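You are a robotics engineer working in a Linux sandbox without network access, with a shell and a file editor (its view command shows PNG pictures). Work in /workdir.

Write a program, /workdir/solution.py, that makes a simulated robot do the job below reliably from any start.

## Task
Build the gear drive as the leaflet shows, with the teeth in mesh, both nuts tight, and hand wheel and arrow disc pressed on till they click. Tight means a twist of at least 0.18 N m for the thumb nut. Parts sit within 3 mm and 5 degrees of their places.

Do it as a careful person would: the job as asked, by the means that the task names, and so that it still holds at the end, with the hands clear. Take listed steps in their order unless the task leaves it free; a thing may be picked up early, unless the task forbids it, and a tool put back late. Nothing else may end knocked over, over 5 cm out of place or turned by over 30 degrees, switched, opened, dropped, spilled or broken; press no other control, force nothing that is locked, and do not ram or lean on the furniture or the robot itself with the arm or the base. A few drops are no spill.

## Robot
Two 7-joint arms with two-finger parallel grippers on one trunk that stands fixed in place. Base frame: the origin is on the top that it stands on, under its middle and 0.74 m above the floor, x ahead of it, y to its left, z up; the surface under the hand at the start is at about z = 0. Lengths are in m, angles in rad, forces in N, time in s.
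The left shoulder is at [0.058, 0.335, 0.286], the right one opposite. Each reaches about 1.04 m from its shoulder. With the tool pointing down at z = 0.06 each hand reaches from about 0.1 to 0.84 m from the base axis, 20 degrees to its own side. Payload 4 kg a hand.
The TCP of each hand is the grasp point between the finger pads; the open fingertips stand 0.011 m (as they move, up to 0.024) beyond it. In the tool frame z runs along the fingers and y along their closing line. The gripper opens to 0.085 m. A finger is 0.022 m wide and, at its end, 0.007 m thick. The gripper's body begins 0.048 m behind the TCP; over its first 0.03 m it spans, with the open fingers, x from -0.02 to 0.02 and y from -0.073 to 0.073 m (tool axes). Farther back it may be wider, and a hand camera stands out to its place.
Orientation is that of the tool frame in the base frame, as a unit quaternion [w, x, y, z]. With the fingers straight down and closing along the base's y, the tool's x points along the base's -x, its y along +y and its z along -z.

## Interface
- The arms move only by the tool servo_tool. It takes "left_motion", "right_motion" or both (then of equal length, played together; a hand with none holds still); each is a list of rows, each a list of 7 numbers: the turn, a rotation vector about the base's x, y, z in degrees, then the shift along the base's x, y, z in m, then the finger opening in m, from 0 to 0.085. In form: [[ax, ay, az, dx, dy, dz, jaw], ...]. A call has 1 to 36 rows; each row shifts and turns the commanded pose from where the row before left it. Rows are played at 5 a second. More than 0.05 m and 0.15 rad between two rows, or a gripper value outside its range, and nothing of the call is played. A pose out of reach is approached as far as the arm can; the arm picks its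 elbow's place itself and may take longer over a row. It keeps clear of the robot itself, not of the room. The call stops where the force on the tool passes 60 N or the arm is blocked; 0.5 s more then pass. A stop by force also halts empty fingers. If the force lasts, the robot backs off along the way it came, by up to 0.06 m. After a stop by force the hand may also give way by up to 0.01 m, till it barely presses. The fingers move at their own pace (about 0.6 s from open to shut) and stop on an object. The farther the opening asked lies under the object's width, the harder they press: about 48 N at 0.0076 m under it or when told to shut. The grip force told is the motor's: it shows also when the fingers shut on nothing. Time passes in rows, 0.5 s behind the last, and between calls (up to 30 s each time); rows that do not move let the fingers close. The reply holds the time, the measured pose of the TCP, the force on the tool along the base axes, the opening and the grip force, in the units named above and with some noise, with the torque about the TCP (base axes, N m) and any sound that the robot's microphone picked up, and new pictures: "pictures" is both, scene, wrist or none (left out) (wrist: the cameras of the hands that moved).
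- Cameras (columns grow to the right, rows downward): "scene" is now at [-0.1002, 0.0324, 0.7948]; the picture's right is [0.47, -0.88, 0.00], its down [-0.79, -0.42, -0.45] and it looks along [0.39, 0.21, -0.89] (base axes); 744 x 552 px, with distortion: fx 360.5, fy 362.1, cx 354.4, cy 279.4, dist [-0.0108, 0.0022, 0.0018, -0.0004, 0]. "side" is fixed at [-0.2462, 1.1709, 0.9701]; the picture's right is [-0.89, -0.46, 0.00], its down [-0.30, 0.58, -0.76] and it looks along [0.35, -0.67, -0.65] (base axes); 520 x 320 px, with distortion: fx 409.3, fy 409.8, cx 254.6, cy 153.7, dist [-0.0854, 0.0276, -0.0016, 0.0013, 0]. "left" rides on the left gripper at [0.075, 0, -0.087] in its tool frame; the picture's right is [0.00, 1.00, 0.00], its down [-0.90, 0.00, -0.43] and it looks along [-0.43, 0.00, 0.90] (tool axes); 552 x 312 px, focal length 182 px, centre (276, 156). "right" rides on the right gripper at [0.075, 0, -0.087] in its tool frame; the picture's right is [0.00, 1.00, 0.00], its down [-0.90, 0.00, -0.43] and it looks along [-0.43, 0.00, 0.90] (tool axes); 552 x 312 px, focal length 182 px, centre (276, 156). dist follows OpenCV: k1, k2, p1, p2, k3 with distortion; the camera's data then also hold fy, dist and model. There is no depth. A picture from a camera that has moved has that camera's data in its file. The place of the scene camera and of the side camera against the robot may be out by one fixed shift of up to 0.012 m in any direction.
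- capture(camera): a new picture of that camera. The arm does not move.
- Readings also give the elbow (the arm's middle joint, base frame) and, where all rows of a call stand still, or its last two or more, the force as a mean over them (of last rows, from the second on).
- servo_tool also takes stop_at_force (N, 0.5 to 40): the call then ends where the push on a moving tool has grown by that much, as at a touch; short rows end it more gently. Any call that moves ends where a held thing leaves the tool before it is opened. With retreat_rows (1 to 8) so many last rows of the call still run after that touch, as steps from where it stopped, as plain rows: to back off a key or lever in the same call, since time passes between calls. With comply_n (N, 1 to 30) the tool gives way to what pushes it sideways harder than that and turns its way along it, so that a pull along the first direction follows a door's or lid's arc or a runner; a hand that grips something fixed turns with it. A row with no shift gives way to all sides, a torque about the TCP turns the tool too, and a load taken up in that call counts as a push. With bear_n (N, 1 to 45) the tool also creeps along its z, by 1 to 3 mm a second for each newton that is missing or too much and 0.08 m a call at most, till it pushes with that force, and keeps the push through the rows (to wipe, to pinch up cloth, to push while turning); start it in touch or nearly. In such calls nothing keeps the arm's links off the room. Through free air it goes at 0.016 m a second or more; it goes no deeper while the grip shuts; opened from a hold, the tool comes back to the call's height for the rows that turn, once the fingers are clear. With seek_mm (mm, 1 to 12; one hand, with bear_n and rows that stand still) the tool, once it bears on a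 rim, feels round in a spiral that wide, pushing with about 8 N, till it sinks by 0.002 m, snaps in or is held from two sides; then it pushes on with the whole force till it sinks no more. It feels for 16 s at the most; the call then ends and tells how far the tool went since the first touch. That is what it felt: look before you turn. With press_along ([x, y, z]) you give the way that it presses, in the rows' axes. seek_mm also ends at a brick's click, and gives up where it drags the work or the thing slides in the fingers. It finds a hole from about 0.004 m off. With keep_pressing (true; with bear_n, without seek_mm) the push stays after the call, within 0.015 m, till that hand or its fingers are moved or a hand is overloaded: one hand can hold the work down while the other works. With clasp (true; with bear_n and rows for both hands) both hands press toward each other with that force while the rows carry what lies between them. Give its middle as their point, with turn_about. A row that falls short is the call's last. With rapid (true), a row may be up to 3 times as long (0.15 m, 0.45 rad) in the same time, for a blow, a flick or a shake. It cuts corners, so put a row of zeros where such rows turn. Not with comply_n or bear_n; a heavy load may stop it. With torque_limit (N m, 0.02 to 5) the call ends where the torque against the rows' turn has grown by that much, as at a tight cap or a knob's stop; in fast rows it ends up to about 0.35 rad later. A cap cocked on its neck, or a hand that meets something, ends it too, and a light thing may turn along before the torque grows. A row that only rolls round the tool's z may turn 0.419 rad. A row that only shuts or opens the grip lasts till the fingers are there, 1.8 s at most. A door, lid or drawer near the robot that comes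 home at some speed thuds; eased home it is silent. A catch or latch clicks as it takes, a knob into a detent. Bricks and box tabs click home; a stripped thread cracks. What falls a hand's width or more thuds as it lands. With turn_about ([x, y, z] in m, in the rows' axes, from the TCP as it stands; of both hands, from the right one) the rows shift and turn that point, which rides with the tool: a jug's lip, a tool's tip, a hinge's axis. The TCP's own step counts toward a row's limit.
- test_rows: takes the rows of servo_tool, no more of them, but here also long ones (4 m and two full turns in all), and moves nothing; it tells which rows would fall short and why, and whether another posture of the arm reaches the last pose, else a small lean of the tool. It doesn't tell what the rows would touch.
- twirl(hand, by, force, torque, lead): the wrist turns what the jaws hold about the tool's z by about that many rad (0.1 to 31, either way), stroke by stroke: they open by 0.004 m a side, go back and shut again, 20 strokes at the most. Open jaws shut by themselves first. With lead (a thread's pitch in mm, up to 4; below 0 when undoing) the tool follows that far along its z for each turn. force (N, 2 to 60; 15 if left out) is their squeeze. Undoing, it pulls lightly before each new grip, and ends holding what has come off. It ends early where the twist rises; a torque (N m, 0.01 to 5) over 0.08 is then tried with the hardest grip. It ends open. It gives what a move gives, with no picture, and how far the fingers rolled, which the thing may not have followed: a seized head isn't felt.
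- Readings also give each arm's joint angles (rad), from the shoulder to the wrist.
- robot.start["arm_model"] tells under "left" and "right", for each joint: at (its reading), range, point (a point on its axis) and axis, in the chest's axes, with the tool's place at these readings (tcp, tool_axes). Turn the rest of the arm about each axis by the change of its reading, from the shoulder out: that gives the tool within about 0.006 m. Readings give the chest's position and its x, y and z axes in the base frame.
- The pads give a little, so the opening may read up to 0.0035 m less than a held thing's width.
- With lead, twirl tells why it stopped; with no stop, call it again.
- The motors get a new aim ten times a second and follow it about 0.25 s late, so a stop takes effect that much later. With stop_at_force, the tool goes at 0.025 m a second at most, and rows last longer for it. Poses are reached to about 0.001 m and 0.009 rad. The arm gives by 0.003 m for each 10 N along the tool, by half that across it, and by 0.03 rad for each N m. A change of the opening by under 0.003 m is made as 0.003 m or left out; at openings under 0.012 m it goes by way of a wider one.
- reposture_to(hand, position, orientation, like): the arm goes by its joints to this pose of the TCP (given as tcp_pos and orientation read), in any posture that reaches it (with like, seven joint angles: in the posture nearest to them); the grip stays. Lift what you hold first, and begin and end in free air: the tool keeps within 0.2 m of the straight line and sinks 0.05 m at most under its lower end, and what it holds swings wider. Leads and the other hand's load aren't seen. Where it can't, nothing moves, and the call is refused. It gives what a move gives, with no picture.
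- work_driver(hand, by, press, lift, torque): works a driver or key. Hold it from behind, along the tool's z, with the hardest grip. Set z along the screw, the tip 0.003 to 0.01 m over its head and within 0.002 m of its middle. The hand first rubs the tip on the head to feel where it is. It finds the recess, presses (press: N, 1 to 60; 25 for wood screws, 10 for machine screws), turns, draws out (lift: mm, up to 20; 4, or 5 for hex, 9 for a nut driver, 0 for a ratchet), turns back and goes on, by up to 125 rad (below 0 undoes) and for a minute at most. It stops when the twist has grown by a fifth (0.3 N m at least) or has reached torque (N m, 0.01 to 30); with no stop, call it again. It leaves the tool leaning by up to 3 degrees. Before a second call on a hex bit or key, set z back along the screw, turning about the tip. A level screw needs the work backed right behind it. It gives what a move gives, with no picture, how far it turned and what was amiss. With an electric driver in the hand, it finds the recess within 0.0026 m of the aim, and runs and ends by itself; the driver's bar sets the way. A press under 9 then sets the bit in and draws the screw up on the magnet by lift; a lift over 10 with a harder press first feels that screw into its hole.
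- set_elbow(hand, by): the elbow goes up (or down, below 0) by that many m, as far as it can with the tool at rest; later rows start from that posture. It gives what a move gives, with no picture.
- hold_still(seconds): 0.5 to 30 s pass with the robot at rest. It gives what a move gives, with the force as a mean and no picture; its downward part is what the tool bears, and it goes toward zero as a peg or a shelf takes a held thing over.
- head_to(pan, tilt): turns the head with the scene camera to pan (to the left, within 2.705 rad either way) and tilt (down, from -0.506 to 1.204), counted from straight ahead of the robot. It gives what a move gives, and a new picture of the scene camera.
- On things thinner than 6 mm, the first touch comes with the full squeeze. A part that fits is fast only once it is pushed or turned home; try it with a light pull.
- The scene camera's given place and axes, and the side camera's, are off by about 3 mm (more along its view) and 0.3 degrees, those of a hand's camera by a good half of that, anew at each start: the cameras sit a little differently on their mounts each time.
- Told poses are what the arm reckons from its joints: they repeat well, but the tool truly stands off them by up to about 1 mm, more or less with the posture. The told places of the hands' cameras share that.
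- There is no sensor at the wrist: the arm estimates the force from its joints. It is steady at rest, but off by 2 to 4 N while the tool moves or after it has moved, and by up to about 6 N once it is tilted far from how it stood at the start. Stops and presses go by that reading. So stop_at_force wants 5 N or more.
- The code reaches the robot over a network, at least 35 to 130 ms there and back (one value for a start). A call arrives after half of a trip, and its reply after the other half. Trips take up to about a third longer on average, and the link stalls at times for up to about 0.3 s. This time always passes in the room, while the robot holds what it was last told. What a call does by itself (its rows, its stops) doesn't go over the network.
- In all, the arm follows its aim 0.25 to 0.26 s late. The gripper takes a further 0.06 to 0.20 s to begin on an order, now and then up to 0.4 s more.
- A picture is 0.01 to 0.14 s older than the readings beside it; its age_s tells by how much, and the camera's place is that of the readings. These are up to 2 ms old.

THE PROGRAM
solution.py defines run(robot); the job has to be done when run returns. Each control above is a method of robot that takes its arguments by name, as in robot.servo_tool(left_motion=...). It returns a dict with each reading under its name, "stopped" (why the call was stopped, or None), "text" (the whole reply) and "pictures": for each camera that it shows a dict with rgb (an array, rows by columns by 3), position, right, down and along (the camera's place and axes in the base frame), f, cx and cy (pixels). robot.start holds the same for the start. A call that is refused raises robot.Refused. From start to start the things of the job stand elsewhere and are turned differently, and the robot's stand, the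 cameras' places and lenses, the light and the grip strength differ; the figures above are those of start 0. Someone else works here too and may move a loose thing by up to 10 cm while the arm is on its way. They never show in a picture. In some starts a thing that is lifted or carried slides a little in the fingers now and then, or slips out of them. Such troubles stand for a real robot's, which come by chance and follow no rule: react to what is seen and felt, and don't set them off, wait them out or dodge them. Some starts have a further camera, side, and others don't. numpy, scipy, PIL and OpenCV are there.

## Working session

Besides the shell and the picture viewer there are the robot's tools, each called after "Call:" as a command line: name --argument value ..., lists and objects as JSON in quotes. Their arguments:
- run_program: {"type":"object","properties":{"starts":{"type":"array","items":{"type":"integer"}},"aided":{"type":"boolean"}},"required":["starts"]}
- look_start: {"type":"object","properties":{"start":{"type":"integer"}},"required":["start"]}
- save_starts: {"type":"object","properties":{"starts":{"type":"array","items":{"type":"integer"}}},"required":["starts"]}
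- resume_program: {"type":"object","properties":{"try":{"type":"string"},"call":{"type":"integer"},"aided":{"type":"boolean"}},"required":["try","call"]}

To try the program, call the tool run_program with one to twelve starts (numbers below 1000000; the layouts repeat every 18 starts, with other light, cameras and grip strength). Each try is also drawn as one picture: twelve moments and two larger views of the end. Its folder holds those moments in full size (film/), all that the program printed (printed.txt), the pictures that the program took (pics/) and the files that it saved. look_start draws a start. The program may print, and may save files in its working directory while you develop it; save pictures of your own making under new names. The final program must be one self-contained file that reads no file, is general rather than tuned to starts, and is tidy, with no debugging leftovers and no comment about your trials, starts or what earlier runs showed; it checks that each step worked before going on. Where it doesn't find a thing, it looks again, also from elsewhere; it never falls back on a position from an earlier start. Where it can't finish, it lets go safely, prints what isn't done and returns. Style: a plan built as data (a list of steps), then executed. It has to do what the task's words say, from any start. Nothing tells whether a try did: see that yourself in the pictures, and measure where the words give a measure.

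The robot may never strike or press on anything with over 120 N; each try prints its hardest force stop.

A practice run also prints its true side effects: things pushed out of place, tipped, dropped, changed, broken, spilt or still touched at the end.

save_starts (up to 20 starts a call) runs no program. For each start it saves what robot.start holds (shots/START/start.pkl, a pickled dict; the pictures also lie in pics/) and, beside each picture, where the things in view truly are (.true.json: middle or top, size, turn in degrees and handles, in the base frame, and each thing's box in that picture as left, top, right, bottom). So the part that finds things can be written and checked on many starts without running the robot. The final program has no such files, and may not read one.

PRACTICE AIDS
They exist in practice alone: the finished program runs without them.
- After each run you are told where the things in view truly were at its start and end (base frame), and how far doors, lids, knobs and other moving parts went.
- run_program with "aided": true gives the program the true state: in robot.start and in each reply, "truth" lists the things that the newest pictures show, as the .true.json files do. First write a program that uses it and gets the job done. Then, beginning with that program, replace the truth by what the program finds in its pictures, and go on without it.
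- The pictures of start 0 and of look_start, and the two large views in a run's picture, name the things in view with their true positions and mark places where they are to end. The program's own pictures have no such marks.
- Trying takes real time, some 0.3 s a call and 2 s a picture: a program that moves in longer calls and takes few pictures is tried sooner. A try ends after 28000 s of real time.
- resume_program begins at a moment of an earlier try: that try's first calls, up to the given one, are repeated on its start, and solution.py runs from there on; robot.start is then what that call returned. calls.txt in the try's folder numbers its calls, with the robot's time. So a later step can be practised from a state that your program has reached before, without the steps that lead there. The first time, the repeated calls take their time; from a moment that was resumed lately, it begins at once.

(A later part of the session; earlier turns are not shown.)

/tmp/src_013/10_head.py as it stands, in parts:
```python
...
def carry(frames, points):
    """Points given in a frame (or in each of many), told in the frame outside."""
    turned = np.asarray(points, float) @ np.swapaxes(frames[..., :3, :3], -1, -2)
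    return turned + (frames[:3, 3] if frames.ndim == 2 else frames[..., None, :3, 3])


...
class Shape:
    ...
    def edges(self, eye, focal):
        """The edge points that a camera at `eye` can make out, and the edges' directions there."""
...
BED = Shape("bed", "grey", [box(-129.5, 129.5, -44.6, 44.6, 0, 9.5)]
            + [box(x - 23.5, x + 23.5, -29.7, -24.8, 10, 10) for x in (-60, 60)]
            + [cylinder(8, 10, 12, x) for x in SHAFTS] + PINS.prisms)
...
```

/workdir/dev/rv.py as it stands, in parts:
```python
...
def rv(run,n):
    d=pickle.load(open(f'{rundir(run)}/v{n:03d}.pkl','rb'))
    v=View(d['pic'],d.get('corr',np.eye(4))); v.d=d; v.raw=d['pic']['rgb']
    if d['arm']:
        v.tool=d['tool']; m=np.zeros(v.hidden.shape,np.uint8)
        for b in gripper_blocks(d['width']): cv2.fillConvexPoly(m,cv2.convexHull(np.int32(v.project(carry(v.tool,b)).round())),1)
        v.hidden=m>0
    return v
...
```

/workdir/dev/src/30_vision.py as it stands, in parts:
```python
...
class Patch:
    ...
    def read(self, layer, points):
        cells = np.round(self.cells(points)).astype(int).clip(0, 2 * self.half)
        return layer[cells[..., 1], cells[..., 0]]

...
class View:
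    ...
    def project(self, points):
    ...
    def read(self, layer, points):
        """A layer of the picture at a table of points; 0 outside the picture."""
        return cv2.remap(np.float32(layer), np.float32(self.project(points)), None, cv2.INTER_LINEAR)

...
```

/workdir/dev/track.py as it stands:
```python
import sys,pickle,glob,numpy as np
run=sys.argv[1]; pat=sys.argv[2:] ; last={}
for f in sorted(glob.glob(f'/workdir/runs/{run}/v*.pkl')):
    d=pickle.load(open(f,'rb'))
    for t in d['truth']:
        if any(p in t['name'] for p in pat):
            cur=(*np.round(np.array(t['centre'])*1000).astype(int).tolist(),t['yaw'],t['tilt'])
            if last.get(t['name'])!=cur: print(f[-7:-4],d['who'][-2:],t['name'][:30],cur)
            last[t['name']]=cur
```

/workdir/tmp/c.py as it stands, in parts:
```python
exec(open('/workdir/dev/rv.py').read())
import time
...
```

Call:
run_program --starts '[44,51,53,29,32,18,19,22,23,25,28,49]' --aided true

```text
start 44: the program ran to its end; ended at 858 s after 505 calls; force stops 0; side effects: none; picture: runs/014_start44/film.png
truly, at the start (base frame, m): gear drive bed middle [0.385, 0.304, 0.031], turned -32.0 degrees; red pinion middle [0.633, 0.4, 0.03], turned -135.0 degrees; yellow double gear middle [0.516, 0.403, 0.015], turned -135.0 degrees; green double gear middle [0.571, 0.465, 0.015], turned -135.0 degrees; blue gear middle [0.578, 0.344, 0.02], turned -135.0 degrees; short spacer middle [0.433, 0.456, 0.01], turned 178.0 degrees; short spacer middle [0.416, 0.624, 0.005], turned -91.0 degrees; tall spacer middle [0.384, 0.498, 0.01], turned -146.0 degrees; bridge bar middle [0.134, 0.021, 0.016], turned -44.0 degrees; thumb nut middle [0.12, 0.108, 0.013], turned 31.0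 degrees; thumb nut middle [0.09, 0.149, 0.013], turned 127.0 degrees; orange hand wheel middle [0.223, 0.018, 0.02], turned -148.0 degrees; black arrow disc middle [0.202, 0.112, 0.011], turned 92.0 degrees; gear drive leaflet middle [0.498, 0.002, 0.133], turned -136.0 degrees; fittings tray middle [0.173, 0.061, 0.007], turned -134.0 degrees; gear tray middle [0.544, 0.431, 0.006], turned -135.0 degrees
truly, at the end (base frame, m): gear drive bed middle [0.384, 0.305, 0.031], turned -32.0 degrees; red pinion middle [0.333, 0.336, 0.037], turned -128.0 degrees; yellow double gear middle [0.367, 0.315, 0.022], turned -173.0 degrees; green double gear middle [0.401, 0.294, 0.032], turned 160.0 degrees; blue gear middle [0.435, 0.273, 0.047], turned -147.0 degrees; short spacer middle [0.367, 0.315, 0.036], turned 128.0 degrees; short spacer middle [0.401, 0.294, 0.017], turned -16.0 degrees; tall spacer middle [0.435, 0.273, 0.022], turned -142.0 degrees; bridge bar middle [0.385, 0.305, 0.046], turned -32.0 degrees; thumb nut middle [0.291, 0.363, 0.056], turned -62.0 degrees; thumb nut middle [0.478, 0.246, 0.056], turned 133.0 degrees; orange hand wheel middle [0.333, 0.336, 0.067], turned -32.0 degrees; black arrow disc middle [0.435, 0.273, 0.058], turned -32.0 degrees
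The gear drive is built.

start 51: the program ran to its end; ended at 809 s after 498 calls; force stops 0; side effects: none; picture: runs/014_start51/film.png
truly, at the start (base frame, m): gear drive bed middle [0.338, -0.145, 0.031], turned -13.0 degrees; red pinion middle [0.415, 0.18, 0.03], turned -90.0 degrees; yellow double gear middle [0.33, 0.1, 0.015], turned -90.0 degrees; green double gear middle [0.325, 0.182, 0.015], turned -90.0 degrees; blue gear middle [0.415, 0.102, 0.02], turned -90.0 degrees; short spacer middle [0.221, 0.235, 0.005], turned -83.0 degrees; short spacer middle [0.141, 0.085, 0.005], turned -31.0 degrees; tall spacer middle [0.077, 0.125, 0.01], turned -26.0 degrees; bridge bar middle [0.345, -0.446, 0.016], turned 0.0 degrees; thumb nut middle [0.176, -0.347, 0.008], turned -75.0 degrees; thumb nut middle [0.25, -0.388, 0.013], turned -90.0 degrees; orange hand wheel middle [0.425, -0.355, 0.02], turned -90.0 degrees; black arrow disc middle [0.309, -0.385, 0.011], turned -65.0 degrees; gear drive leaflet middle [0.602, -0.108, 0.133], turned -90.0 degrees; fittings tray middle [0.345, -0.39, 0.007], turned -90.0 degrees; gear tray middle [0.33, 0.14, 0.006], turned -90.0 degrees
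truly, at the end (base frame, m): gear drive bed middle [0.338, -0.145, 0.031], turned -13.0 degrees; red pinion middle [0.28, -0.131, 0.037], turned -86.0 degrees; yellow double gear middle [0.318, -0.14, 0.022], turned -42.0 degrees; green double gear middle [0.357, -0.149, 0.032], turned -50.0 degrees; blue gear middle [0.396, -0.159, 0.047], turned -64.0 degrees; short spacer middle [0.318, -0.14, 0.036], turned -6.0 degrees; short spacer middle [0.357, -0.149, 0.017], turned -116.0 degrees; tall spacer middle [0.396, -0.159, 0.022], turned -111.0 degrees; bridge bar middle [0.338, -0.145, 0.046], turned -14.0 degrees; thumb nut middle [0.231, -0.119, 0.056], turned -84.0 degrees; thumb nut middle [0.445, -0.17, 0.056], turned -49.0 degrees; orange hand wheel middle [0.28, -0.131, 0.067], turned -13.0 degrees; black arrow disc middle [0.396, -0.159, 0.058], turned -15.0 degrees; teal t-shirt middle [0.292, 0.438, 0.044], its own corners (two of the hem, then the upper outer ends) [[0.198, 0.43, 0.003], [0.302, 0.456, 0.002], [0.211, 0.309, 0.012], [0.223, 0.497, 0.001]], the middle of its top edge [0.402, 0.406, 0.005], 12% lying open
mount the thumb nut at -110 mm: the thumb nut is not where it was
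The gear drive is built.

start 53: the program ran to its end; ended at 780 s after 460 calls; force stops 0; side effects: none; picture: runs/014_start53/film.png
truly, at the start (base frame, m): gear drive bed middle [0.296, -0.16, 0.031], turned 161.0 degrees; red pinion middle [0.415, 0.18, 0.03], turned -90.0 degrees; yellow double gear middle [0.33, 0.1, 0.015], turned -90.0 degrees; green double gear middle [0.325, 0.182, 0.015], turned -90.0 degrees; blue gear middle [0.415, 0.102, 0.02], turned -90.0 degrees; short spacer middle [0.231, 0.236, 0.005], turned 159.0 degrees; short spacer middle [0.136, 0.136, 0.005], turned 88.0 degrees; tall spacer middle [0.099, 0.106, 0.01], turned 143.0 degrees; bridge bar middle [0.345, -0.446, 0.016], turned 0.0 degrees; thumb nut middle [0.152, -0.31, 0.008], turned 146.0 degrees; thumb nut middle [0.127, -0.392, 0.008], turned 146.0 degrees; orange hand wheel middle [0.457, -0.376, 0.02], turned -146.0 degrees; black arrow disc middle [0.322, -0.344, 0.011], turned 77.0 degrees; fittings tray middle [0.345, -0.39, 0.007], turned -90.0 degrees; gear drive leaflet middle [0.595, -0.12, 0.133], turned -90.0 degrees; gear tray middle [0.33, 0.14, 0.006], turned -90.0 degrees
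truly, at the end (base frame, m): gear drive bed middle [0.296, -0.159, 0.031], turned 160.0 degrees; red pinion middle [0.352, -0.18, 0.037], turned -85.0 degrees; yellow double gear middle [0.315, -0.166, 0.022], turned -52.0 degrees; green double gear middle [0.277, -0.152, 0.032], turned -54.0 degrees; blue gear middle [0.24, -0.139, 0.047], turned -71.0 degrees; short spacer middle [0.315, -0.166, 0.036], turned -131.0 degrees; short spacer middle [0.278, -0.153, 0.017], turned 14.0 degrees; bridge bar middle [0.296, -0.159, 0.046], turned -20.0 degrees; thumb nut middle [0.4, -0.196, 0.056], turned 128.0 degrees; thumb nut middle [0.193, -0.122, 0.056], turned -109.0 degrees; orange hand wheel middle [0.352, -0.18, 0.067], turned 162.0 degrees; black arrow disc middle [0.24, -0.139, 0.058], turned 161.0 degrees; teal t-shirt middle [0.292, 0.438, 0.044], its own corners (two of the hem, then the upper outer ends) [[0.198, 0.43, 0.003], [0.302, 0.456, 0.002], [0.211, 0.309, 0.012], [0.223, 0.497, 0.001]], the middle of its top edge [0.402, 0.406, 0.005], 12% lying open; fittings tray middle [0.345, -0.39, 0.007], turned -90.0 degrees
mount the thumb nut at +110 mm: the thumb nut does not go down
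The gear drive is built.

start 29: the program ran to its end; ended at 751 s after 450 calls; force stops 0; side effects: none; picture: runs/014_start29/film.png
truly, at the start (base frame, m): gear drive bed middle [0.271, 0.047, 0.031], turned 0.0 degrees; red pinion middle [0.415, 0.38, 0.03], turned -90.0 degrees; yellow double gear middle [0.33, 0.3, 0.015], turned -90.0 degrees; green double gear middle [0.325, 0.382, 0.015], turned -90.0 degrees; blue gear middle [0.415, 0.302, 0.02], turned -90.0 degrees; short spacer middle [0.232, 0.316, 0.01], turned -9.0 degrees; short spacer middle [0.172, 0.38, 0.005], turned -118.0 degrees; tall spacer middle [0.111, 0.271, 0.01], turned -83.0 degrees; bridge bar middle [0.345, -0.246, 0.016], turned 0.0 degrees; thumb nut middle [0.131, -0.152, 0.008], turned -109.0 degrees; thumb nut middle [0.085, -0.207, 0.008], turned -52.0 degrees; orange hand wheel middle [0.425, -0.155, 0.02], turned -90.0 degrees; black arrow disc middle [0.302, -0.151, 0.011], turned -82.0 degrees; gear drive leaflet middle [0.595, 0.08, 0.133], turned -90.0 degrees; gear tray middle [0.33, 0.34, 0.006], turned -90.0 degrees; fittings tray middle [0.345, -0.19, 0.007], turned -90.0 degrees
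truly, at the end (base frame, m): gear drive bed middle [0.27, 0.049, 0.031], turned -1.0 degrees; red pinion middle [0.209, 0.049, 0.037], turned -175.0 degrees; yellow double gear middle [0.249, 0.049, 0.022], turned -149.0 degrees; green double gear middle [0.289, 0.048, 0.032], turned -165.0 degrees; blue gear middle [0.33, 0.048, 0.047], turned -65.0 degrees; short spacer middle [0.29, 0.048, 0.017], turned -28.0 degrees; short spacer middle [0.25, 0.049, 0.036], turned -101.0 degrees; tall spacer middle [0.329, 0.048, 0.022], turned -30.0 degrees; bridge bar middle [0.269, 0.048, 0.046], turned -1.0 degrees; thumb nut middle [0.16, 0.051, 0.056], turned -123.0 degrees; thumb nut middle [0.379, 0.046, 0.056], turned -17.0 degrees; orange hand wheel middle [0.209, 0.049, 0.067], turned -2.0 degrees; black arrow disc middle [0.33, 0.048, 0.058], turned -1.0 degrees; teal t-shirt middle [0.292, 0.638, 0.044], its own corners (two of the hem, then the upper outer ends) [[0.198, 0.63, 0.003], [0.302, 0.656, 0.002], [0.211, 0.509, 0.012], [0.223, 0.697, 0.001]], the middle of its top edge [0.402, 0.606, 0.005], 12% lying open
The gear drive is built.

start 32: the program ran to its end; ended at 643 s after 383 calls; force stops 0; side effects: none; picture: runs/014_start32/film.png
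truly, at the start (base frame, m): gear drive bed middle [0.326, 0.012, 0.031], turned 9.0 degrees; red pinion middle [0.415, 0.28, 0.03], turned -90.0 degrees; yellow double gear middle [0.33, 0.2, 0.015], turned -90.0 degrees; green double gear middle [0.325, 0.282, 0.015], turned -90.0 degrees; blue gear middle [0.415, 0.202, 0.02], turned -90.0 degrees; short spacer middle [0.051, 0.163, 0.005], turned -32.0 degrees; short spacer middle [0.228, 0.257, 0.01], turned 137.0 degrees; tall spacer middle [0.164, 0.171, 0.01], turned 30.0 degrees; bridge bar middle [0.345, -0.346, 0.016], turned 0.0 degrees; thumb nut middle [0.191, -0.214, 0.008], turned -147.0 degrees; thumb nut middle [0.237, -0.3, 0.013], turned 9.0 degrees; orange hand wheel middle [0.364, -0.245, 0.02], turned 12.0 degrees; black arrow disc middle [0.286, -0.226, 0.011], turned 79.0 degrees; gear drive leaflet middle [0.599, -0.075, 0.133], turned -90.0 degrees; gear tray middle [0.33, 0.24, 0.006], turned -90.0 degrees; fittings tray middle [0.345, -0.29, 0.007], turned -90.0 degrees
truly, at the end (base frame, m): gear drive bed middle [0.324, 0.014, 0.031], turned 8.0 degrees; red pinion middle [0.264, 0.005, 0.037], turned -75.0 degrees; yellow double gear middle [0.305, 0.011, 0.022], turned -140.0 degrees; green double gear middle [0.344, 0.017, 0.032], turned -11.0 degrees; blue gear middle [0.383, 0.022, 0.047], turned -52.0 degrees; short spacer middle [0.344, 0.017, 0.017], turned -114.0 degrees; short spacer middle [0.304, 0.011, 0.036], turned 145.0 degrees; tall spacer middle [0.383, 0.022, 0.022], turned 20.0 degrees; bridge bar middle [0.324, 0.014, 0.046], turned 8.0 degrees; thumb nut middle [0.433, 0.03, 0.056], turned -153.0 degrees; thumb nut middle [0.215, -0.002, 0.056], turned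 1.0 degrees; orange hand wheel middle [0.264, 0.005, 0.067], turned 8.0 degrees; black arrow disc middle [0.383, 0.022, 0.058], turned 8.0 degrees; teal t-shirt middle [0.292, 0.538, 0.044], its own corners (two of the hem, then the upper outer ends) [[0.198, 0.53, 0.003], [0.302, 0.556, 0.002], [0.211, 0.409, 0.012], [0.223, 0.597, 0.001]], the middle of its top edge [0.402, 0.506, 0.005], 12% lying open
The gear drive is built.

start 18: the program ran to its end; ended at 777 s after 473 calls; force stops 0; side effects: none; picture: runs/014_start18/film.png
truly, at the start (base frame, m): gear drive bed middle [0.303, 0.323, 0.031], turned -154.0 degrees; red pinion middle [0.415, 0.58, 0.03], turned -90.0 degrees; yellow double gear middle [0.33, 0.5, 0.015], turned -90.0 degrees; green double gear middle [0.325, 0.582, 0.015], turned -90.0 degrees; blue gear middle [0.415, 0.502, 0.02], turned -90.0 degrees; short spacer middle [0.154, 0.49, 0.005], turned 146.0 degrees; short spacer middle [0.138, 0.541, 0.005], turned 74.0 degrees; tall spacer middle [0.22, 0.602, 0.015], turned 107.0 degrees; bridge bar middle [0.345, -0.046, 0.016], turned 0.0 degrees; thumb nut middle [0.125, -0.029, 0.008], turned -85.0 degrees; thumb nut middle [0.116, 0.079, 0.008], turned -99.0 degrees; orange hand wheel middle [0.453, 0.075, 0.02], turned -157.0 degrees; black arrow disc middle [0.35, 0.022, 0.011], turned 0.0 degrees; gear drive leaflet middle [0.593, 0.352, 0.133], turned -87.0 degrees; gear tray middle [0.33, 0.54, 0.006], turned -90.0 degrees; fittings tray middle [0.345, 0.01, 0.007], turned -90.0 degrees
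truly, at the end (base frame, m): gear drive bed middle [0.303, 0.324, 0.031], turned -154.0 degrees; red pinion middle [0.357, 0.351, 0.037], turned -76.0 degrees; yellow double gear middle [0.321, 0.333, 0.022], turned -111.0 degrees; green double gear middle [0.285, 0.315, 0.032], turned -108.0 degrees; blue gear middle [0.249, 0.297, 0.047], turned -93.0 degrees; short spacer middle [0.285, 0.315, 0.017], turned 100.0 degrees; short spacer middle [0.32, 0.333, 0.036], turned 100.0 degrees; tall spacer middle [0.249, 0.298, 0.022], turned 176.0 degrees; bridge bar middle [0.302, 0.325, 0.046], turned 26.0 degrees; thumb nut middle [0.401, 0.372, 0.056], turned -91.0 degrees; thumb nut middle [0.204, 0.275, 0.056], turned -87.0 degrees; orange hand wheel middle [0.357, 0.351, 0.067], turned -154.0 degrees; black arrow disc middle [0.249, 0.297, 0.058], turned -155.0 degrees; teal t-shirt middle [0.292, 0.838, 0.044], its own corners (two of the hem, then the upper outer ends) [[0.198, 0.83, 0.003], [0.302, 0.856, 0.002], [0.211, 0.709, 0.012], [0.223, 0.897, 0.001]], the middle of its top edge [0.402, 0.806, 0.005], 12% lying open; gear tray middle [0.33, 0.54, 0.006], turned -90.0 degrees
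mount the tall spacer at +60 mm: the tall spacer is not where it was
The gear drive is built.

start 19: the program ran to its end; ended at 713 s after 406 calls; force stops 0; side effects: none; picture: runs/014_start19/film.png
truly, at the start (base frame, m): gear drive bed middle [0.253, -0.028, 0.031], turned -91.0 degrees; red pinion middle [0.415, 0.28, 0.03], turned -90.0 degrees; yellow double gear middle [0.33, 0.2, 0.015], turned -90.0 degrees; green double gear middle [0.325, 0.282, 0.015], turned -90.0 degrees; blue gear middle [0.415, 0.202, 0.02], turned -90.0 degrees; short spacer middle [0.141, 0.163, 0.005], turned -114.0 degrees; short spacer middle [0.052, 0.199, 0.005], turned -53.0 degrees; tall spacer middle [0.159, 0.215, 0.01], turned 15.0 degrees; bridge bar middle [0.345, -0.346, 0.016], turned 0.0 degrees; thumb nut middle [0.136, -0.23, 0.008], turned 148.0 degrees; thumb nut middle [0.152, -0.319, 0.008], turned -85.0 degrees; orange hand wheel middle [0.449, -0.227, 0.02], turned -51.0 degrees; black arrow disc middle [0.345, -0.252, 0.011], turned 29.0 degrees; gear drive leaflet middle [0.6, -0.028, 0.133], turned -91.0 degrees; gear tray middle [0.33, 0.24, 0.006], turned -90.0 degrees; fittings tray middle [0.345, -0.29, 0.007], turned -90.0 degrees
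truly, at the end (base frame, m): gear drive bed middle [0.253, -0.026, 0.031], turned -91.0 degrees; red pinion middle [0.255, 0.034, 0.037], turned -1.0 degrees; yellow double gear middle [0.254, -0.006, 0.022], turned -91.0 degrees; green double gear middle [0.253, -0.046, 0.032], turned -90.0 degrees; blue gear middle [0.252, -0.086, 0.047], turned -37.0 degrees; short spacer middle [0.253, -0.046, 0.017], turned -24.0 degrees; short spacer middle [0.254, -0.006, 0.036], turned -48.0 degrees; tall spacer middle [0.252, -0.086, 0.022], turned 51.0 degrees; bridge bar middle [0.253, -0.025, 0.046], turned 89.0 degrees; thumb nut middle [0.251, -0.136, 0.056], turned -138.0 degrees; thumb nut middle [0.255, 0.084, 0.056], turned -179.0 degrees; orange hand wheel middle [0.255, 0.034, 0.067], turned -92.0 degrees; black arrow disc middle [0.252, -0.086, 0.058], turned -90.0 degrees; teal t-shirt middle [0.292, 0.538, 0.044], its own corners (two of the hem, then the upper outer ends) [[0.198, 0.53, 0.003], [0.302, 0.556, 0.002], [0.211, 0.409, 0.012], [0.223, 0.597, 0.001]], the middle of its top edge [0.402, 0.506, 0.005], 12% lying open
The gear drive is built.

start 22: the program ran to its end; ended at 885 s after 573 calls; force stops 0; side effects: none; picture: runs/014_start22/film.png
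truly, at the start (base frame, m): gear drive bed middle [0.284, 0.111, 0.031], turned -38.0 degrees; red pinion middle [0.415, 0.38, 0.03], turned -90.0 degrees; yellow double gear middle [0.33, 0.3, 0.015], turned -90.0 degrees; green double gear middle [0.325, 0.382, 0.015], turned -90.0 degrees; blue gear middle [0.415, 0.302, 0.02], turned -90.0 degrees; short spacer middle [0.195, 0.354, 0.005], turned 65.0 degrees; short spacer middle [0.245, 0.34, 0.01], turned -90.0 degrees; tall spacer middle [0.175, 0.271, 0.01], turned 36.0 degrees; bridge bar middle [0.345, -0.246, 0.016], turned 0.0 degrees; thumb nut middle [0.163, -0.119, 0.008], turned -116.0 degrees; thumb nut middle [0.223, -0.179, 0.013], turned 31.0 degrees; orange hand wheel middle [0.385, -0.156, 0.02], turned -46.0 degrees; black arrow disc middle [0.304, -0.189, 0.011], turned -169.0 degrees; gear drive leaflet middle [0.598, 0.075, 0.133], turned -90.0 degrees; fittings tray middle [0.345, -0.19, 0.007], turned -90.0 degrees; teal t-shirt middle [0.292, 0.638, 0.044], its own corners (two of the hem, then the upper outer ends) [[0.198, 0.63, 0.003], [0.302, 0.656, 0.002], [0.211, 0.509, 0.012], [0.223, 0.697, 0.001]], the middle of its top edge [0.402, 0.606, 0.005], 12% lying open
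truly, at the end (base frame, m): gear drive bed middle [0.284, 0.111, 0.031], turned -38.0 degrees; red pinion middle [0.237, 0.147, 0.037], turned 178.0 degrees; yellow double gear middle [0.268, 0.123, 0.022], turned -78.0 degrees; green double gear middle [0.3, 0.098, 0.032], turned -68.0 degrees; blue gear middle [0.332, 0.074, 0.047], turned -91.0 degrees; short spacer middle [0.3, 0.099, 0.017], turned -92.0 degrees; tall spacer middle [0.332, 0.074, 0.022], turned 35.0 degrees; bridge bar middle [0.284, 0.11, 0.046], turned -37.0 degrees; thumb nut middle [0.371, 0.044, 0.056], turned 118.0 degrees; thumb nut middle [0.197, 0.178, 0.056], turned -22.0 degrees; orange hand wheel middle [0.237, 0.147, 0.067], turned -38.0 degrees; black arrow disc middle [0.332, 0.074, 0.058], turned -39.0 degrees; teal t-shirt middle [0.292, 0.638, 0.044], its own corners (two of the hem, then the upper outer ends) [[0.198, 0.63, 0.003], [0.302, 0.656, 0.002], [0.211, 0.509, 0.012], [0.223, 0.697, 0.001]], the middle of its top edge [0.402, 0.606, 0.005], 12% lying open
mount the short spacer at -20 mm: the fingers did not close on the short spacer
mount the short spacer at -20 mm: the fingers did not close on the short spacer
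mount the short spacer at -20 mm: the fingers did not close on the short spacer
The gear drive is built.

start 23: the program ran to its end; ended at 760 s after 459 calls; force stops 0; side effects: none; picture: runs/014_start23/film.png
truly, at the start (base frame, m): gear drive bed middle [0.264, 0.044, 0.031], turned -170.0 degrees; red pinion middle [0.415, 0.28, 0.03], turned -90.0 degrees; yellow double gear middle [0.33, 0.2, 0.015], turned -90.0 degrees; green double gear middle [0.325, 0.282, 0.015], turned -90.0 degrees; blue gear middle [0.415, 0.202, 0.02], turned -90.0 degrees; short spacer middle [0.196, 0.204, 0.005], turned -15.0 degrees; short spacer middle [0.113, 0.222, 0.005], turned -145.0 degrees; tall spacer middle [0.159, 0.193, 0.01], turned -89.0 degrees; bridge bar middle [0.345, -0.346, 0.016], turned 0.0 degrees; thumb nut middle [0.229, -0.222, 0.013], turned -54.0 degrees; thumb nut middle [0.143, -0.338, 0.008], turned -99.0 degrees; orange hand wheel middle [0.443, -0.224, 0.02], turned -60.0 degrees; black arrow disc middle [0.299, -0.22, 0.011], turned -41.0 degrees; gear drive leaflet middle [0.602, -0.055, 0.133], turned -91.0 degrees; gear tray middle [0.33, 0.24, 0.006], turned -90.0 degrees; fittings tray middle [0.345, -0.29, 0.007], turned -90.0 degrees
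truly, at the end (base frame, m): gear drive bed middle [0.262, 0.045, 0.031], turned -170.0 degrees; red pinion middle [0.321, 0.056, 0.037], turned -90.0 degrees; yellow double gear middle [0.281, 0.049, 0.022], turned -128.0 degrees; green double gear middle [0.242, 0.042, 0.032], turned -159.0 degrees; blue gear middle [0.203, 0.034, 0.047], turned -68.0 degrees; short spacer middle [0.281, 0.049, 0.036], turned -5.0 degrees; short spacer middle [0.242, 0.042, 0.017], turned 109.0 degrees; tall spacer middle [0.203, 0.035, 0.022], turned -97.0 degrees; bridge bar middle [0.262, 0.046, 0.046], turned 10.0 degrees; thumb nut middle [0.153, 0.026, 0.056], turned -132.0 degrees; thumb nut middle [0.37, 0.064, 0.056], turned -121.0 degrees; orange hand wheel middle [0.321, 0.056, 0.067], turned -170.0 degrees; black arrow disc middle [0.203, 0.034, 0.058], turned -170.0 degrees; teal t-shirt middle [0.292, 0.538, 0.044], its own corners (two of the hem, then the upper outer ends) [[0.198, 0.53, 0.003], [0.302, 0.556, 0.002], [0.211, 0.409, 0.012], [0.223, 0.597, 0.001]], the middle of its top edge [0.402, 0.506, 0.005], 12% lying open
mount the short spacer at +20 mm: the right arm was stopped on its way (stopped in row 5 (right hand): the held thing left the tool; the commanded pose is now the measured one)
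mount the blue gear at +60 mm: the right arm was stopped on its way (stopped in row 6 (right hand): the held thing left the tool; the commanded pose is now the measured one)
The gear drive is built.

start 25: the program ran to its end; ended at 754 s after 447 calls; force stops 0; side effects: none; picture: runs/014_start25/film.png
truly, at the start (base frame, m): gear drive bed middle [0.253, 0.032, 0.031], turned -174.0 degrees; red pinion middle [0.365, 0.28, 0.03], turned -90.0 degrees; yellow double gear middle [0.28, 0.2, 0.015], turned -90.0 degrees; green double gear middle [0.275, 0.282, 0.015], turned -90.0 degrees; blue gear middle [0.365, 0.202, 0.02], turned -90.0 degrees; short spacer middle [0.142, 0.276, 0.005], turned -31.0 degrees; short spacer middle [0.028, 0.203, 0.005], turned -151.0 degrees; tall spacer middle [0.181, 0.215, 0.015], turned 31.0 degrees; bridge bar middle [0.295, -0.346, 0.016], turned 0.0 degrees; thumb nut middle [0.055, -0.22, 0.008], turned 81.0 degrees; thumb nut middle [0.185, -0.261, 0.013], turned 93.0 degrees; orange hand wheel middle [0.39, -0.275, 0.02], turned 113.0 degrees; black arrow disc middle [0.301, -0.286, 0.011], turned -54.0 degrees; gear drive leaflet middle [0.529, 0.03, 0.133], turned -90.0 degrees; fittings tray middle [0.295, -0.29, 0.007], turned -90.0 degrees; gear tray middle [0.28, 0.24, 0.006], turned -90.0 degrees
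truly, at the end (base frame, m): gear drive bed middle [0.253, 0.033, 0.031], turned -174.0 degrees; red pinion middle [0.312, 0.039, 0.037], turned -78.0 degrees; yellow double gear middle [0.273, 0.035, 0.022], turned -142.0 degrees; green double gear middle [0.233, 0.031, 0.032], turned -32.0 degrees; blue gear middle [0.193, 0.027, 0.047], turned -44.0 degrees; tall spacer middle [0.193, 0.026, 0.022], turned 37.0 degrees; bridge bar middle [0.253, 0.033, 0.046], turned 6.0 degrees; thumb nut middle [0.362, 0.044, 0.056], turned 18.0 degrees; thumb nut middle [0.143, 0.021, 0.056], turned 66.0 degrees; orange hand wheel middle [0.312, 0.039, 0.067], turned -173.0 degrees; black arrow disc middle [0.193, 0.027, 0.058], turned -174.0 degrees; teal t-shirt middle [0.242, 0.538, 0.044], its own corners (two of the hem, then the upper outer ends) [[0.148, 0.53, 0.003], [0.252, 0.556, 0.002], [0.161, 0.409, 0.012], [0.173, 0.597, 0.001]], the middle of its top edge [0.352, 0.506, 0.005], 12% lying open
The gear drive is built.

start 28: the program ran to its end; ended at 824 s after 453 calls; force stops 0; side effects: none; picture: runs/014_start28/film.png
truly, at the start (base frame, m): gear drive bed middle [0.283, 0.049, 0.031], turned 159.0 degrees; red pinion middle [0.415, 0.28, 0.03], turned -90.0 degrees; yellow double gear middle [0.33, 0.2, 0.015], turned -90.0 degrees; green double gear middle [0.325, 0.282, 0.015], turned -90.0 degrees; blue gear middle [0.415, 0.202, 0.02], turned -90.0 degrees; short spacer middle [0.154, 0.296, 0.005], turned 41.0 degrees; short spacer middle [0.195, 0.318, 0.005], turned 48.0 degrees; tall spacer middle [0.106, 0.234, 0.01], turned 170.0 degrees; bridge bar middle [0.345, -0.346, 0.016], turned 0.0 degrees;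 thumb nut middle [0.162, -0.277, 0.008], turned -1.0 degrees; thumb nut middle [0.22, -0.276, 0.013], turned -84.0 degrees; orange hand wheel middle [0.444, -0.288, 0.02], turned 18.0 degrees; black arrow disc middle [0.35, -0.277, 0.011], turned 14.0 degrees; gear drive leaflet middle [0.595, -0.02, 0.133], turned -90.0 degrees; fittings tray middle [0.345, -0.29, 0.007], turned -90.0 degrees; gear tray middle [0.33, 0.24, 0.006], turned -90.0 degrees
truly, at the end (base frame, m): gear drive bed middle [0.282, 0.05, 0.031], turned 160.0 degrees; red pinion middle [0.339, 0.03, 0.037], turned -3.0 degrees; yellow double gear middle [0.301, 0.044, 0.022], turned -66.0 degrees; green double gear middle [0.264, 0.058, 0.032], turned -47.0 degrees; blue gear middle [0.226, 0.072, 0.047], turned -77.0 degrees; tall spacer middle [0.226, 0.072, 0.022], turned -102.0 degrees; bridge bar middle [0.283, 0.051, 0.046], turned -20.0 degrees; thumb nut middle [0.179, 0.089, 0.056], turned -89.0 degrees; thumb nut middle [0.386, 0.012, 0.056], turned -95.0 degrees; orange hand wheel middle [0.339, 0.03, 0.067], turned 160.0 degrees; black arrow disc middle [0.226, 0.072, 0.058], turned 160.0 degrees; teal t-shirt middle [0.292, 0.538, 0.044], its own corners (two of the hem, then the upper outer ends) [[0.198, 0.53, 0.003], [0.302, 0.556, 0.002], [0.211, 0.409, 0.012], [0.223, 0.597, 0.001]], the middle of its top edge [0.402, 0.506, 0.005], 12% lying open
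The gear drive is built.

start 49: the program ran to its end; ended at 757 s after 416 calls; force stops 0; side effects: none; picture: runs/014_start49/film.png
truly, at the start (base frame, m): gear drive bed middle [0.303, -0.161, 0.031], turned -13.0 degrees; red pinion middle [0.415, 0.18, 0.03], turned -90.0 degrees; yellow double gear middle [0.33, 0.1, 0.015], turned -90.0 degrees; green double gear middle [0.325, 0.182, 0.015], turned -90.0 degrees; blue gear middle [0.415, 0.102, 0.02], turned -90.0 degrees; short spacer middle [0.173, 0.177, 0.005], turned -66.0 degrees; short spacer middle [0.235, 0.235, 0.005], turned -11.0 degrees; tall spacer middle [0.111, 0.19, 0.01], turned -175.0 degrees; bridge bar middle [0.332, -0.431, 0.016], turned 1.0 degrees; thumb nut middle [0.21, -0.334, 0.013], turned -159.0 degrees; thumb nut middle [0.148, -0.392, 0.008], turned 68.0 degrees; orange hand wheel middle [0.407, -0.369, 0.02], turned -137.0 degrees; black arrow disc middle [0.329, -0.36, 0.011], turned -147.0 degrees; gear drive leaflet middle [0.588, -0.124, 0.133], turned -89.0 degrees; fittings tray middle [0.331, -0.375, 0.007], turned -89.0 degrees; gear tray middle [0.33, 0.14, 0.006], turned -90.0 degrees
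truly, at the end (base frame, m): gear drive bed middle [0.303, -0.16, 0.031], turned -13.0 degrees; red pinion middle [0.245, -0.146, 0.037], turned -78.0 degrees; yellow double gear middle [0.284, -0.156, 0.022], turned -45.0 degrees; green double gear middle [0.323, -0.165, 0.032], turned -30.0 degrees; blue gear middle [0.362, -0.174, 0.047], turned -75.0 degrees; short spacer middle [0.323, -0.164, 0.017], turned -134.0 degrees; short spacer middle [0.284, -0.155, 0.036], turned 66.0 degrees; tall spacer middle [0.362, -0.174, 0.022], turned -170.0 degrees; bridge bar middle [0.304, -0.16, 0.046], turned -13.0 degrees; thumb nut middle [0.196, -0.135, 0.056], turned 169.0 degrees; thumb nut middle [0.411, -0.185, 0.056], turned -83.0 degrees; orange hand wheel middle [0.245, -0.146, 0.067], turned -13.0 degrees; black arrow disc middle [0.362, -0.174, 0.058], turned -12.0 degrees; teal t-shirt middle [0.292, 0.438, 0.044], its own corners (two of the hem, then the upper outer ends) [[0.198, 0.43, 0.003], [0.302, 0.456, 0.002], [0.211, 0.309, 0.012], [0.223, 0.497, 0.001]], the middle of its top edge [0.402, 0.406, 0.005], 12% lying open
The gear drive is built.
```

```bash
cd /workdir && python dev/track.py 014_start23 blue; grep -B3 -A9 "held thing left" runs/014_start23/log.txt | cut -c1-140;  awk '/short spacer at -20/{p=1} /green/{p=0} p' runs/014_start22/log.txt | grep -v -E "resting|again|hits" | cut -c1-140
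```

```text
001 ['scene'] blue gear (415, 202, 20, -90.0, 0)
045 ['find_bed', 'look_at'] blue gear (415, 201, 20, -110.0, 0)
053 ['<lambda>', 'slide_on'] blue gear (205, 34, 70, -68.0, 0)
054 ['mount', 'inspect'] blue gear (205, 33, 47, -68.0, 0)
066 ['confirm', 'inspect'] blue gear (203, 33, 47, -68.0, 0)
073 ['confirm', 'inspect'] blue gear (202, 34, 47, -68.0, 0)
085 ['confirm', 'inspect'] blue gear (203, 34, 47, -68.0, 0)
[   60 c28 p10]    resting level 0.0 flat 0.77 free 0.82 lean 7.6 [-0.5 -0.8  1.1]
[   60 c28 p10]    vs truth [-0.5 -0.5  0. ] spin -0.0 lean 0/0 foot 0.0
[   64 c31 p11]    grip [-4.9  0.  27.8] [-5.1  0.3 27.7] w 0.0176 share 0.59
mount the short spacer at +20 mm: the right arm was stopped on its way (stopped in row 5 (right hand): the held thing left the tool; the com
[   65 c32 p11] == mount the short spacer at +20 mm
[   67 c34 p11]    at right [ 89.1 154.6 137.4] [252.   0.] cost 0.13 room 0.035
[   67 c35 p12]    near [(0.88, 112, 224, 2), (0.85, 194, 203, 2)]
[   67 c35 p12]    resting level 0.0 flat 0.92 free 0.97 lean 3.5 [-0.1  0.4  0.5]
[   69 c37 p12]    at right [108.6 212.8  61.6] [252. -15.] cost 0.50 room 0.035
[   69 c38 p13]    again [ 0.3 -0.1] share 0.63
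[   69 c38 p13]    resting level 0.0 flat 0.76 free 0.80 lean 4.8 [-0.4  0.4 -0.8]
[   69 c38 p13]    vs truth [-0.6  0.1  0. ] spin -0.0 lean 0/180 foot 0.0
[   74 c41 p14]    grip [-3.6  0.  27.7] [-3.5  0.1 27.8] w 0.0176 share 0.59
--
[  215 c146 p43]    vs truth [-0.3 -0.3 -0.5] spin 0.1 lean 0/0 foot 0.005
[  220 c149 p44]    grip [ 3.2  0.  23.2] [ 3.5  0.4 23.3] w 0.0536 share 0.65
[  222 c150 p44]    heard thud
mount the blue gear at +60 mm: the right arm was stopped on its way (stopped in row 6 (right hand): the held thing left the tool; the comman
[  222 c150 p44] == mount the blue gear at +60 mm
[  235 c154 p44]    at left [269.3  12.3 133.5] [-79.4   0. ] cost 0.08 room 0.035
[  235 c155 p45]    bed [263.5  46.    2.3] -169.60930932061854 0.5490685795511578 [np.float32(1.4555175), np.float32(-0.027693795)]
[  238 c157 p45]    at left [322.1  56.7 120. ] [-79.4   0. ] cost 0.00 room 0.035
[  241 c160 p46]    at left [204.   35.1 120. ] [262.6   0. ] cost 0.68 room 0.035
[  247 c163 p47]    at left [204.8  35.4 120. ] [100.6   0. ] cost 0.42 room 0.035
[  247 c164 p48]    elbow left [0.365, 0.576, -1.04, 2.142, 0.707, 0.815, -0.468]
[  252 c167 p48]    at left [322.8  57.1 120. ] [100.6   0. ] cost 0.00 room 0.035
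[  252 c168 p49]    calibrated left [-0.  -0.9  2.8] [-0. -0. -0.] share 0.55
[  203 c169 p33] == mount the short spacer at -20 mm
[  219 c174 p33]    at right [251.5 320.3 139.8] [324.   0.] cost 0.52 room 0.035
[  219 c175 p34]    near [(0.79, 194, 352, 2)]
[  219 c175 p34]    another way
[  233 c180 p34]    at left [181.3 343.7 154.6] [216.  20.] cost 2.36 room 0.035
[  233 c181 p35]    near [(0.69, 196, 353, 2)]
[  233 c181 p35]    another way
[  248 c186 p35]    at right [261.  332.3 139.8] [342.   0.] cost 0.47 room 0.035
[  248 c187 p36]    near [(0.81, 194, 352, 2), (0.79, 195, 352, 2)]
[  250 c189 p36]    at right [203.9 350.2  65.1] [342. -15.] cost 7.60 room 0.035
[  250 c190 p37]    vs truth [ 0.2 -0.9  0. ] spin -0.0 lean 0/0 foot 0.0
mount the short spacer at -20 mm: the fingers did not close on the short spacer
[  256 c193 p37] == mount the short spacer at -20 mm
[  259 c196 p37]    at right [258.9 331.2 139.8] [342.   0.] cost 0.13 room 0.035
[  259 c197 p38]    near [(0.8, 193, 348, 2)]
[  262 c199 p38]    at right [202.3 345.7  65.1] [342. -15.] cost 5.63 room 0.035
[  262 c200 p39]    vs truth [-0.2 -0.3 -0. ] spin 0.0 lean 0/0 foot 0.0
mount the short spacer at -20 mm: the fingers did not close on the short spacer
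[  269 c203 p39] == mount the short spacer at -20 mm
[  273 c206 p39]    at right [257.3 326.6 139.8] [342.   0.] cost 0.13 room 0.035
[  273 c207 p40]    near [(0.81, 194, 362, 2)]
[  275 c209 p40]    at right [204.  360.1  65.1] [342. -15.] cost 6.56 room 0.035
[  275 c210 p41]    vs truth [-0.7 -0.8  0. ] spin -0.0 lean 0/0 foot 0.0
mount the short spacer at -20 mm: the fingers did not close on the short spacer
[  281 c213 p41] == mount the short spacer at -20 mm
[  297 c219 p41]    at left [185.3 349.5 154.6] [234.  20.] cost 2.31 room 0.035
[  297 c220 p42]    near [(0.7, 196, 363, 2)]
[  300 c222 p42]    at left [220.  363.7  60.1] [180.  30.] cost 1.50 room 0.035
[  300 c223 p43]    vs truth [ 1.7 -0.5 -0. ] spin -0.0 lean 0/0 foot 0.0
[  305 c226 p44]    grip [ 9.7  0.  28.8] [10.4 -0.  28.9] w 0.0176 share 0.47
[  310 c229 p44]    at left [273.2 119.   92.2] [-217.9   29.9] cost 0.10 room 0.035
[  310 c230 p45]    grip check [-0.3 -0.1  0. ] 0.0 w 0.0176 share 0.57 slid [-0.7 -0.1  0.8] 0.62
[  310 c230 p45]    vs truth [ 1.7 -1.5 -0.3] spin -0.0 lean 1/0 foot 0.062
[  310 c230 p45]    bed check [ 0.4 -0.3] -0.11 share 0.59
[  314 c232 p45]    lowered gap 0.1 [0.4 0.4]
[  317 c235 p46]    inspect [-0.   0.2  0.3] -0.0 share 0.66 0.71
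[  317 c235 p46]    vs truth [ 1.  -1.7  0.3] spin 0.0 lean 0/0 foot 0.031
```

```bash
cd /workdir && awk '/mount the thumb nut at \+110/{p=1} /tighten the thumb nut at \+/{p=0} p' runs/014_start53/log.txt | grep -v -E "resting|again|hits|grip check" | cut -c1-120 | sed -n '1,27p'; grep -A1 calibrated runs/014_start53/log.txt | cut -c1-100; grep -c "forced" runs/014*/log.txt | tr '\n' ' '
```

```text
[  457 c266 p60] == mount the thumb nut at +110 mm
[  466 c268 p60]    unwinding left [-0.394, 0.325, 1.126, 1.681, -0.307, 1.33, 0.354]
[  472 c271 p60]    at right [ 145.7 -440.4  120. ] [108.  20.] cost 3.47 room 0.035
[  472 c272 p61]    near [(0.89, 129, -396, 2)]
[  475 c274 p61]    at right [ 139.7 -428.9   53.4] [108.  45.] cost 1.50 room 0.035
[  475 c275 p62]    vs truth [ 1.4 -2.3 -0.5] spin -0.0 lean 0/0 foot 0.0
[  479 c278 p63]    grip [11.9  0.  28.4] [11.8 -0.  28.4] w 0.0256 share 0.25
[  484 c281 p63]    at right [ 204.  -125.4   99.4] [520.4  45.2] cost 0.14 room 0.035
[  484 c282 p64]    vs truth [3.2 0.6 0.3] spin 0.0 lean 0/0 foot 0.07
[  484 c282 p64]    bed check [-0.2  0.4] 0.16 share 0.72
[  487 c284 p64]    lowered gap 5.8 [-0.1 -0.1]
[  488 c285 p64]    lowered gap 5.7 [-0.3 -0.1]
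[  489 c287 p65]    vs truth [ 2.4  0.4 -0.3] spin -0.0 lean 1/0 foot 0.071
[  489 c287 p65]    bed check [0.2 0.2] 0.01 share 0.72
[  492 c289 p65]    lowered gap 6.2 [1.4 0.3]
[  493 c290 p65]    lowered gap 6.1 [1.4 0.2]
[  494 c292 p66]    vs truth [2.7 0.9 0.3] spin 0.0 lean 0/1 foot 0.07
[  494 c292 p66]    bed check [ 0.1 -0.1] 0.00 share 0.77
[  497 c294 p66]    lowered gap 4.7 [-1.2 -0.1]
[  498 c295 p66]    lowered gap 4.6 [-1.3 -0.2]
[  499 c297 p67]    vs truth [ 2.5  0.3 -0.3] spin 0.0 lean 0/2 foot 0.07
[  499 c297 p67]    bed check [ 0.5 -0. ] 0.06 share 0.67
[  502 c299 p67]    lowered gap 5.4 [-0.7  1.6]
[  503 c300 p67]    lowered gap 5.3 [-0.7  1.6]
[  504 c302 p68]    vs truth [3.2 0.1 0.1] spin -0.0 lean 0/2 foot 0.07
[  504 c302 p68]    bed check [-0.1 -0.1] 0.00 share 0.73
[  507 c304 p68]    lowered gap 6.1 [ 0.5 -2.2]
[   44 c22 p8]    calibrated right [-0.4  1.   0.2] [-0.   0.  -0.1] share 0.61
[   44 c22 p8]    vs truth [ 0.9  1.4 -0.5] spin -0.6 lean 0/0 foot 0.0
--
[  300 c184 p53]    calibrated left [-0.7  1.1  2.1] [-0.  0.  0.] share 0.64
[  300 c184 p53]    vs truth [-0.4  0.6 -0.5] spin 0.5 lean 0/0 foot 0.0
runs/014_start18/log.txt:0 runs/014_start19/log.txt:0 runs/014_start22/log.txt:1 runs/014_start23/log.txt:0 runs/014_start25/log.txt:0 runs/014_start28/log.txt:0 runs/014_start29/log.txt:1 runs/014_start32/log.txt:0 runs/014_start44/log.txt:0 runs/014_start49/log.txt:0 runs/014_start51/log.txt:0 runs/014_start53/log.txt:0 
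```

```bash
cd /workdir && for d in runs/014*; do echo -n "${d:9} "; grep -A1 calibrated $d/log.txt | grep -v '^--' | paste - - | sed -E 's/ +/ /g; s/.*calibrated (.).*share ([0-9.]*).*vs truth (\[[^]]*\]).*/\1 \2 \3/' | tr '\n' ' '; echo; done; cat > /tmp/a.py <<'E'
exec(open('/workdir/dev/rv.py').read())
run='014_start53'
corr=rv(run,9).d['corr']; bed=rv(run,9).d['bed']
ims=[]
for n in (5,7):
    v=rv(run,n); v.camera=v.camera@corr; v.eye=v.camera[:3,3]
    P,W=BED.edges(carry(np.linalg.inv(bed),v.eye),v.focal[0]); P=carry(bed,P); q=v.project(P)
    c=v.project(bed[:3,3]); s=5
    im=cv2.warpAffine(np.uint8(255*(v.raw[...,::-1]/255)**0.7),np.array([[s,0,650-s*c[0]],[0,s,250-s*c[1]]]),(1300,500),flags=cv2.INTER_CUBIC)
    for a in q: cv2.circle(im,tuple(np.int32(((a-c)*s+[650,250])*16)),14,(255,0,255),-1,cv2.LINE_AA,4)
    ims.append(im)
cv2.imwrite('/tmp/a.png',np.vstack(ims))
E
python /tmp/a.py
```

```text
start18 l 0.64 [ 1.4 0.7 -0.5] r 0.58 [ 1.3 0.8 -0.5] 
start19 r 0.61 [ 0.2 0.4 -0.5] l 0.61 [ 0.1 0.4 -0.5] 
start22 r 0.65 [ 0.3 -0. -0.5] l 0.63 [ 0.8 -0.9 -0.5] 
start23 r 0.54 [-0.1 0.4 -0.5] l 0.55 [-0.3 1.3 -0.5] 
start25 r 0.48 [ 0.8 -0.4 -0.5] l 0.54 [-0.4 0.1 -0.5] 
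start28 r 0.61 [-0.3 0. -0.5] l 0.47 [ 0.1 0.2 -0.5] 
start29 r 0.66 [-0.8 -0.8 -0.5] l 0.68 [-1.2 -0.5 -0.5] 
start32 r 0.64 [-0.8 -0.4 -0.5] l 0.54 [-1. 1.2 -0.5] 
start44 l 0.51 [ 0.4 -0.3 -0.5] r 0.56 [ 0.1 0.6 -0.5] 
start49 r 0.49 [-0.1 0.4 -0.5] l 0.65 [ 0.2 0.2 -0.5] 
start51 l 0.56 [-0.4 -0.3 -0.5] r 0.61 [-0.1 -0.2 -0.5] 
start53 r 0.61 [ 0.9 1.4 -0.5] l 0.64 [-0.4 0.6 -0.5] 
```

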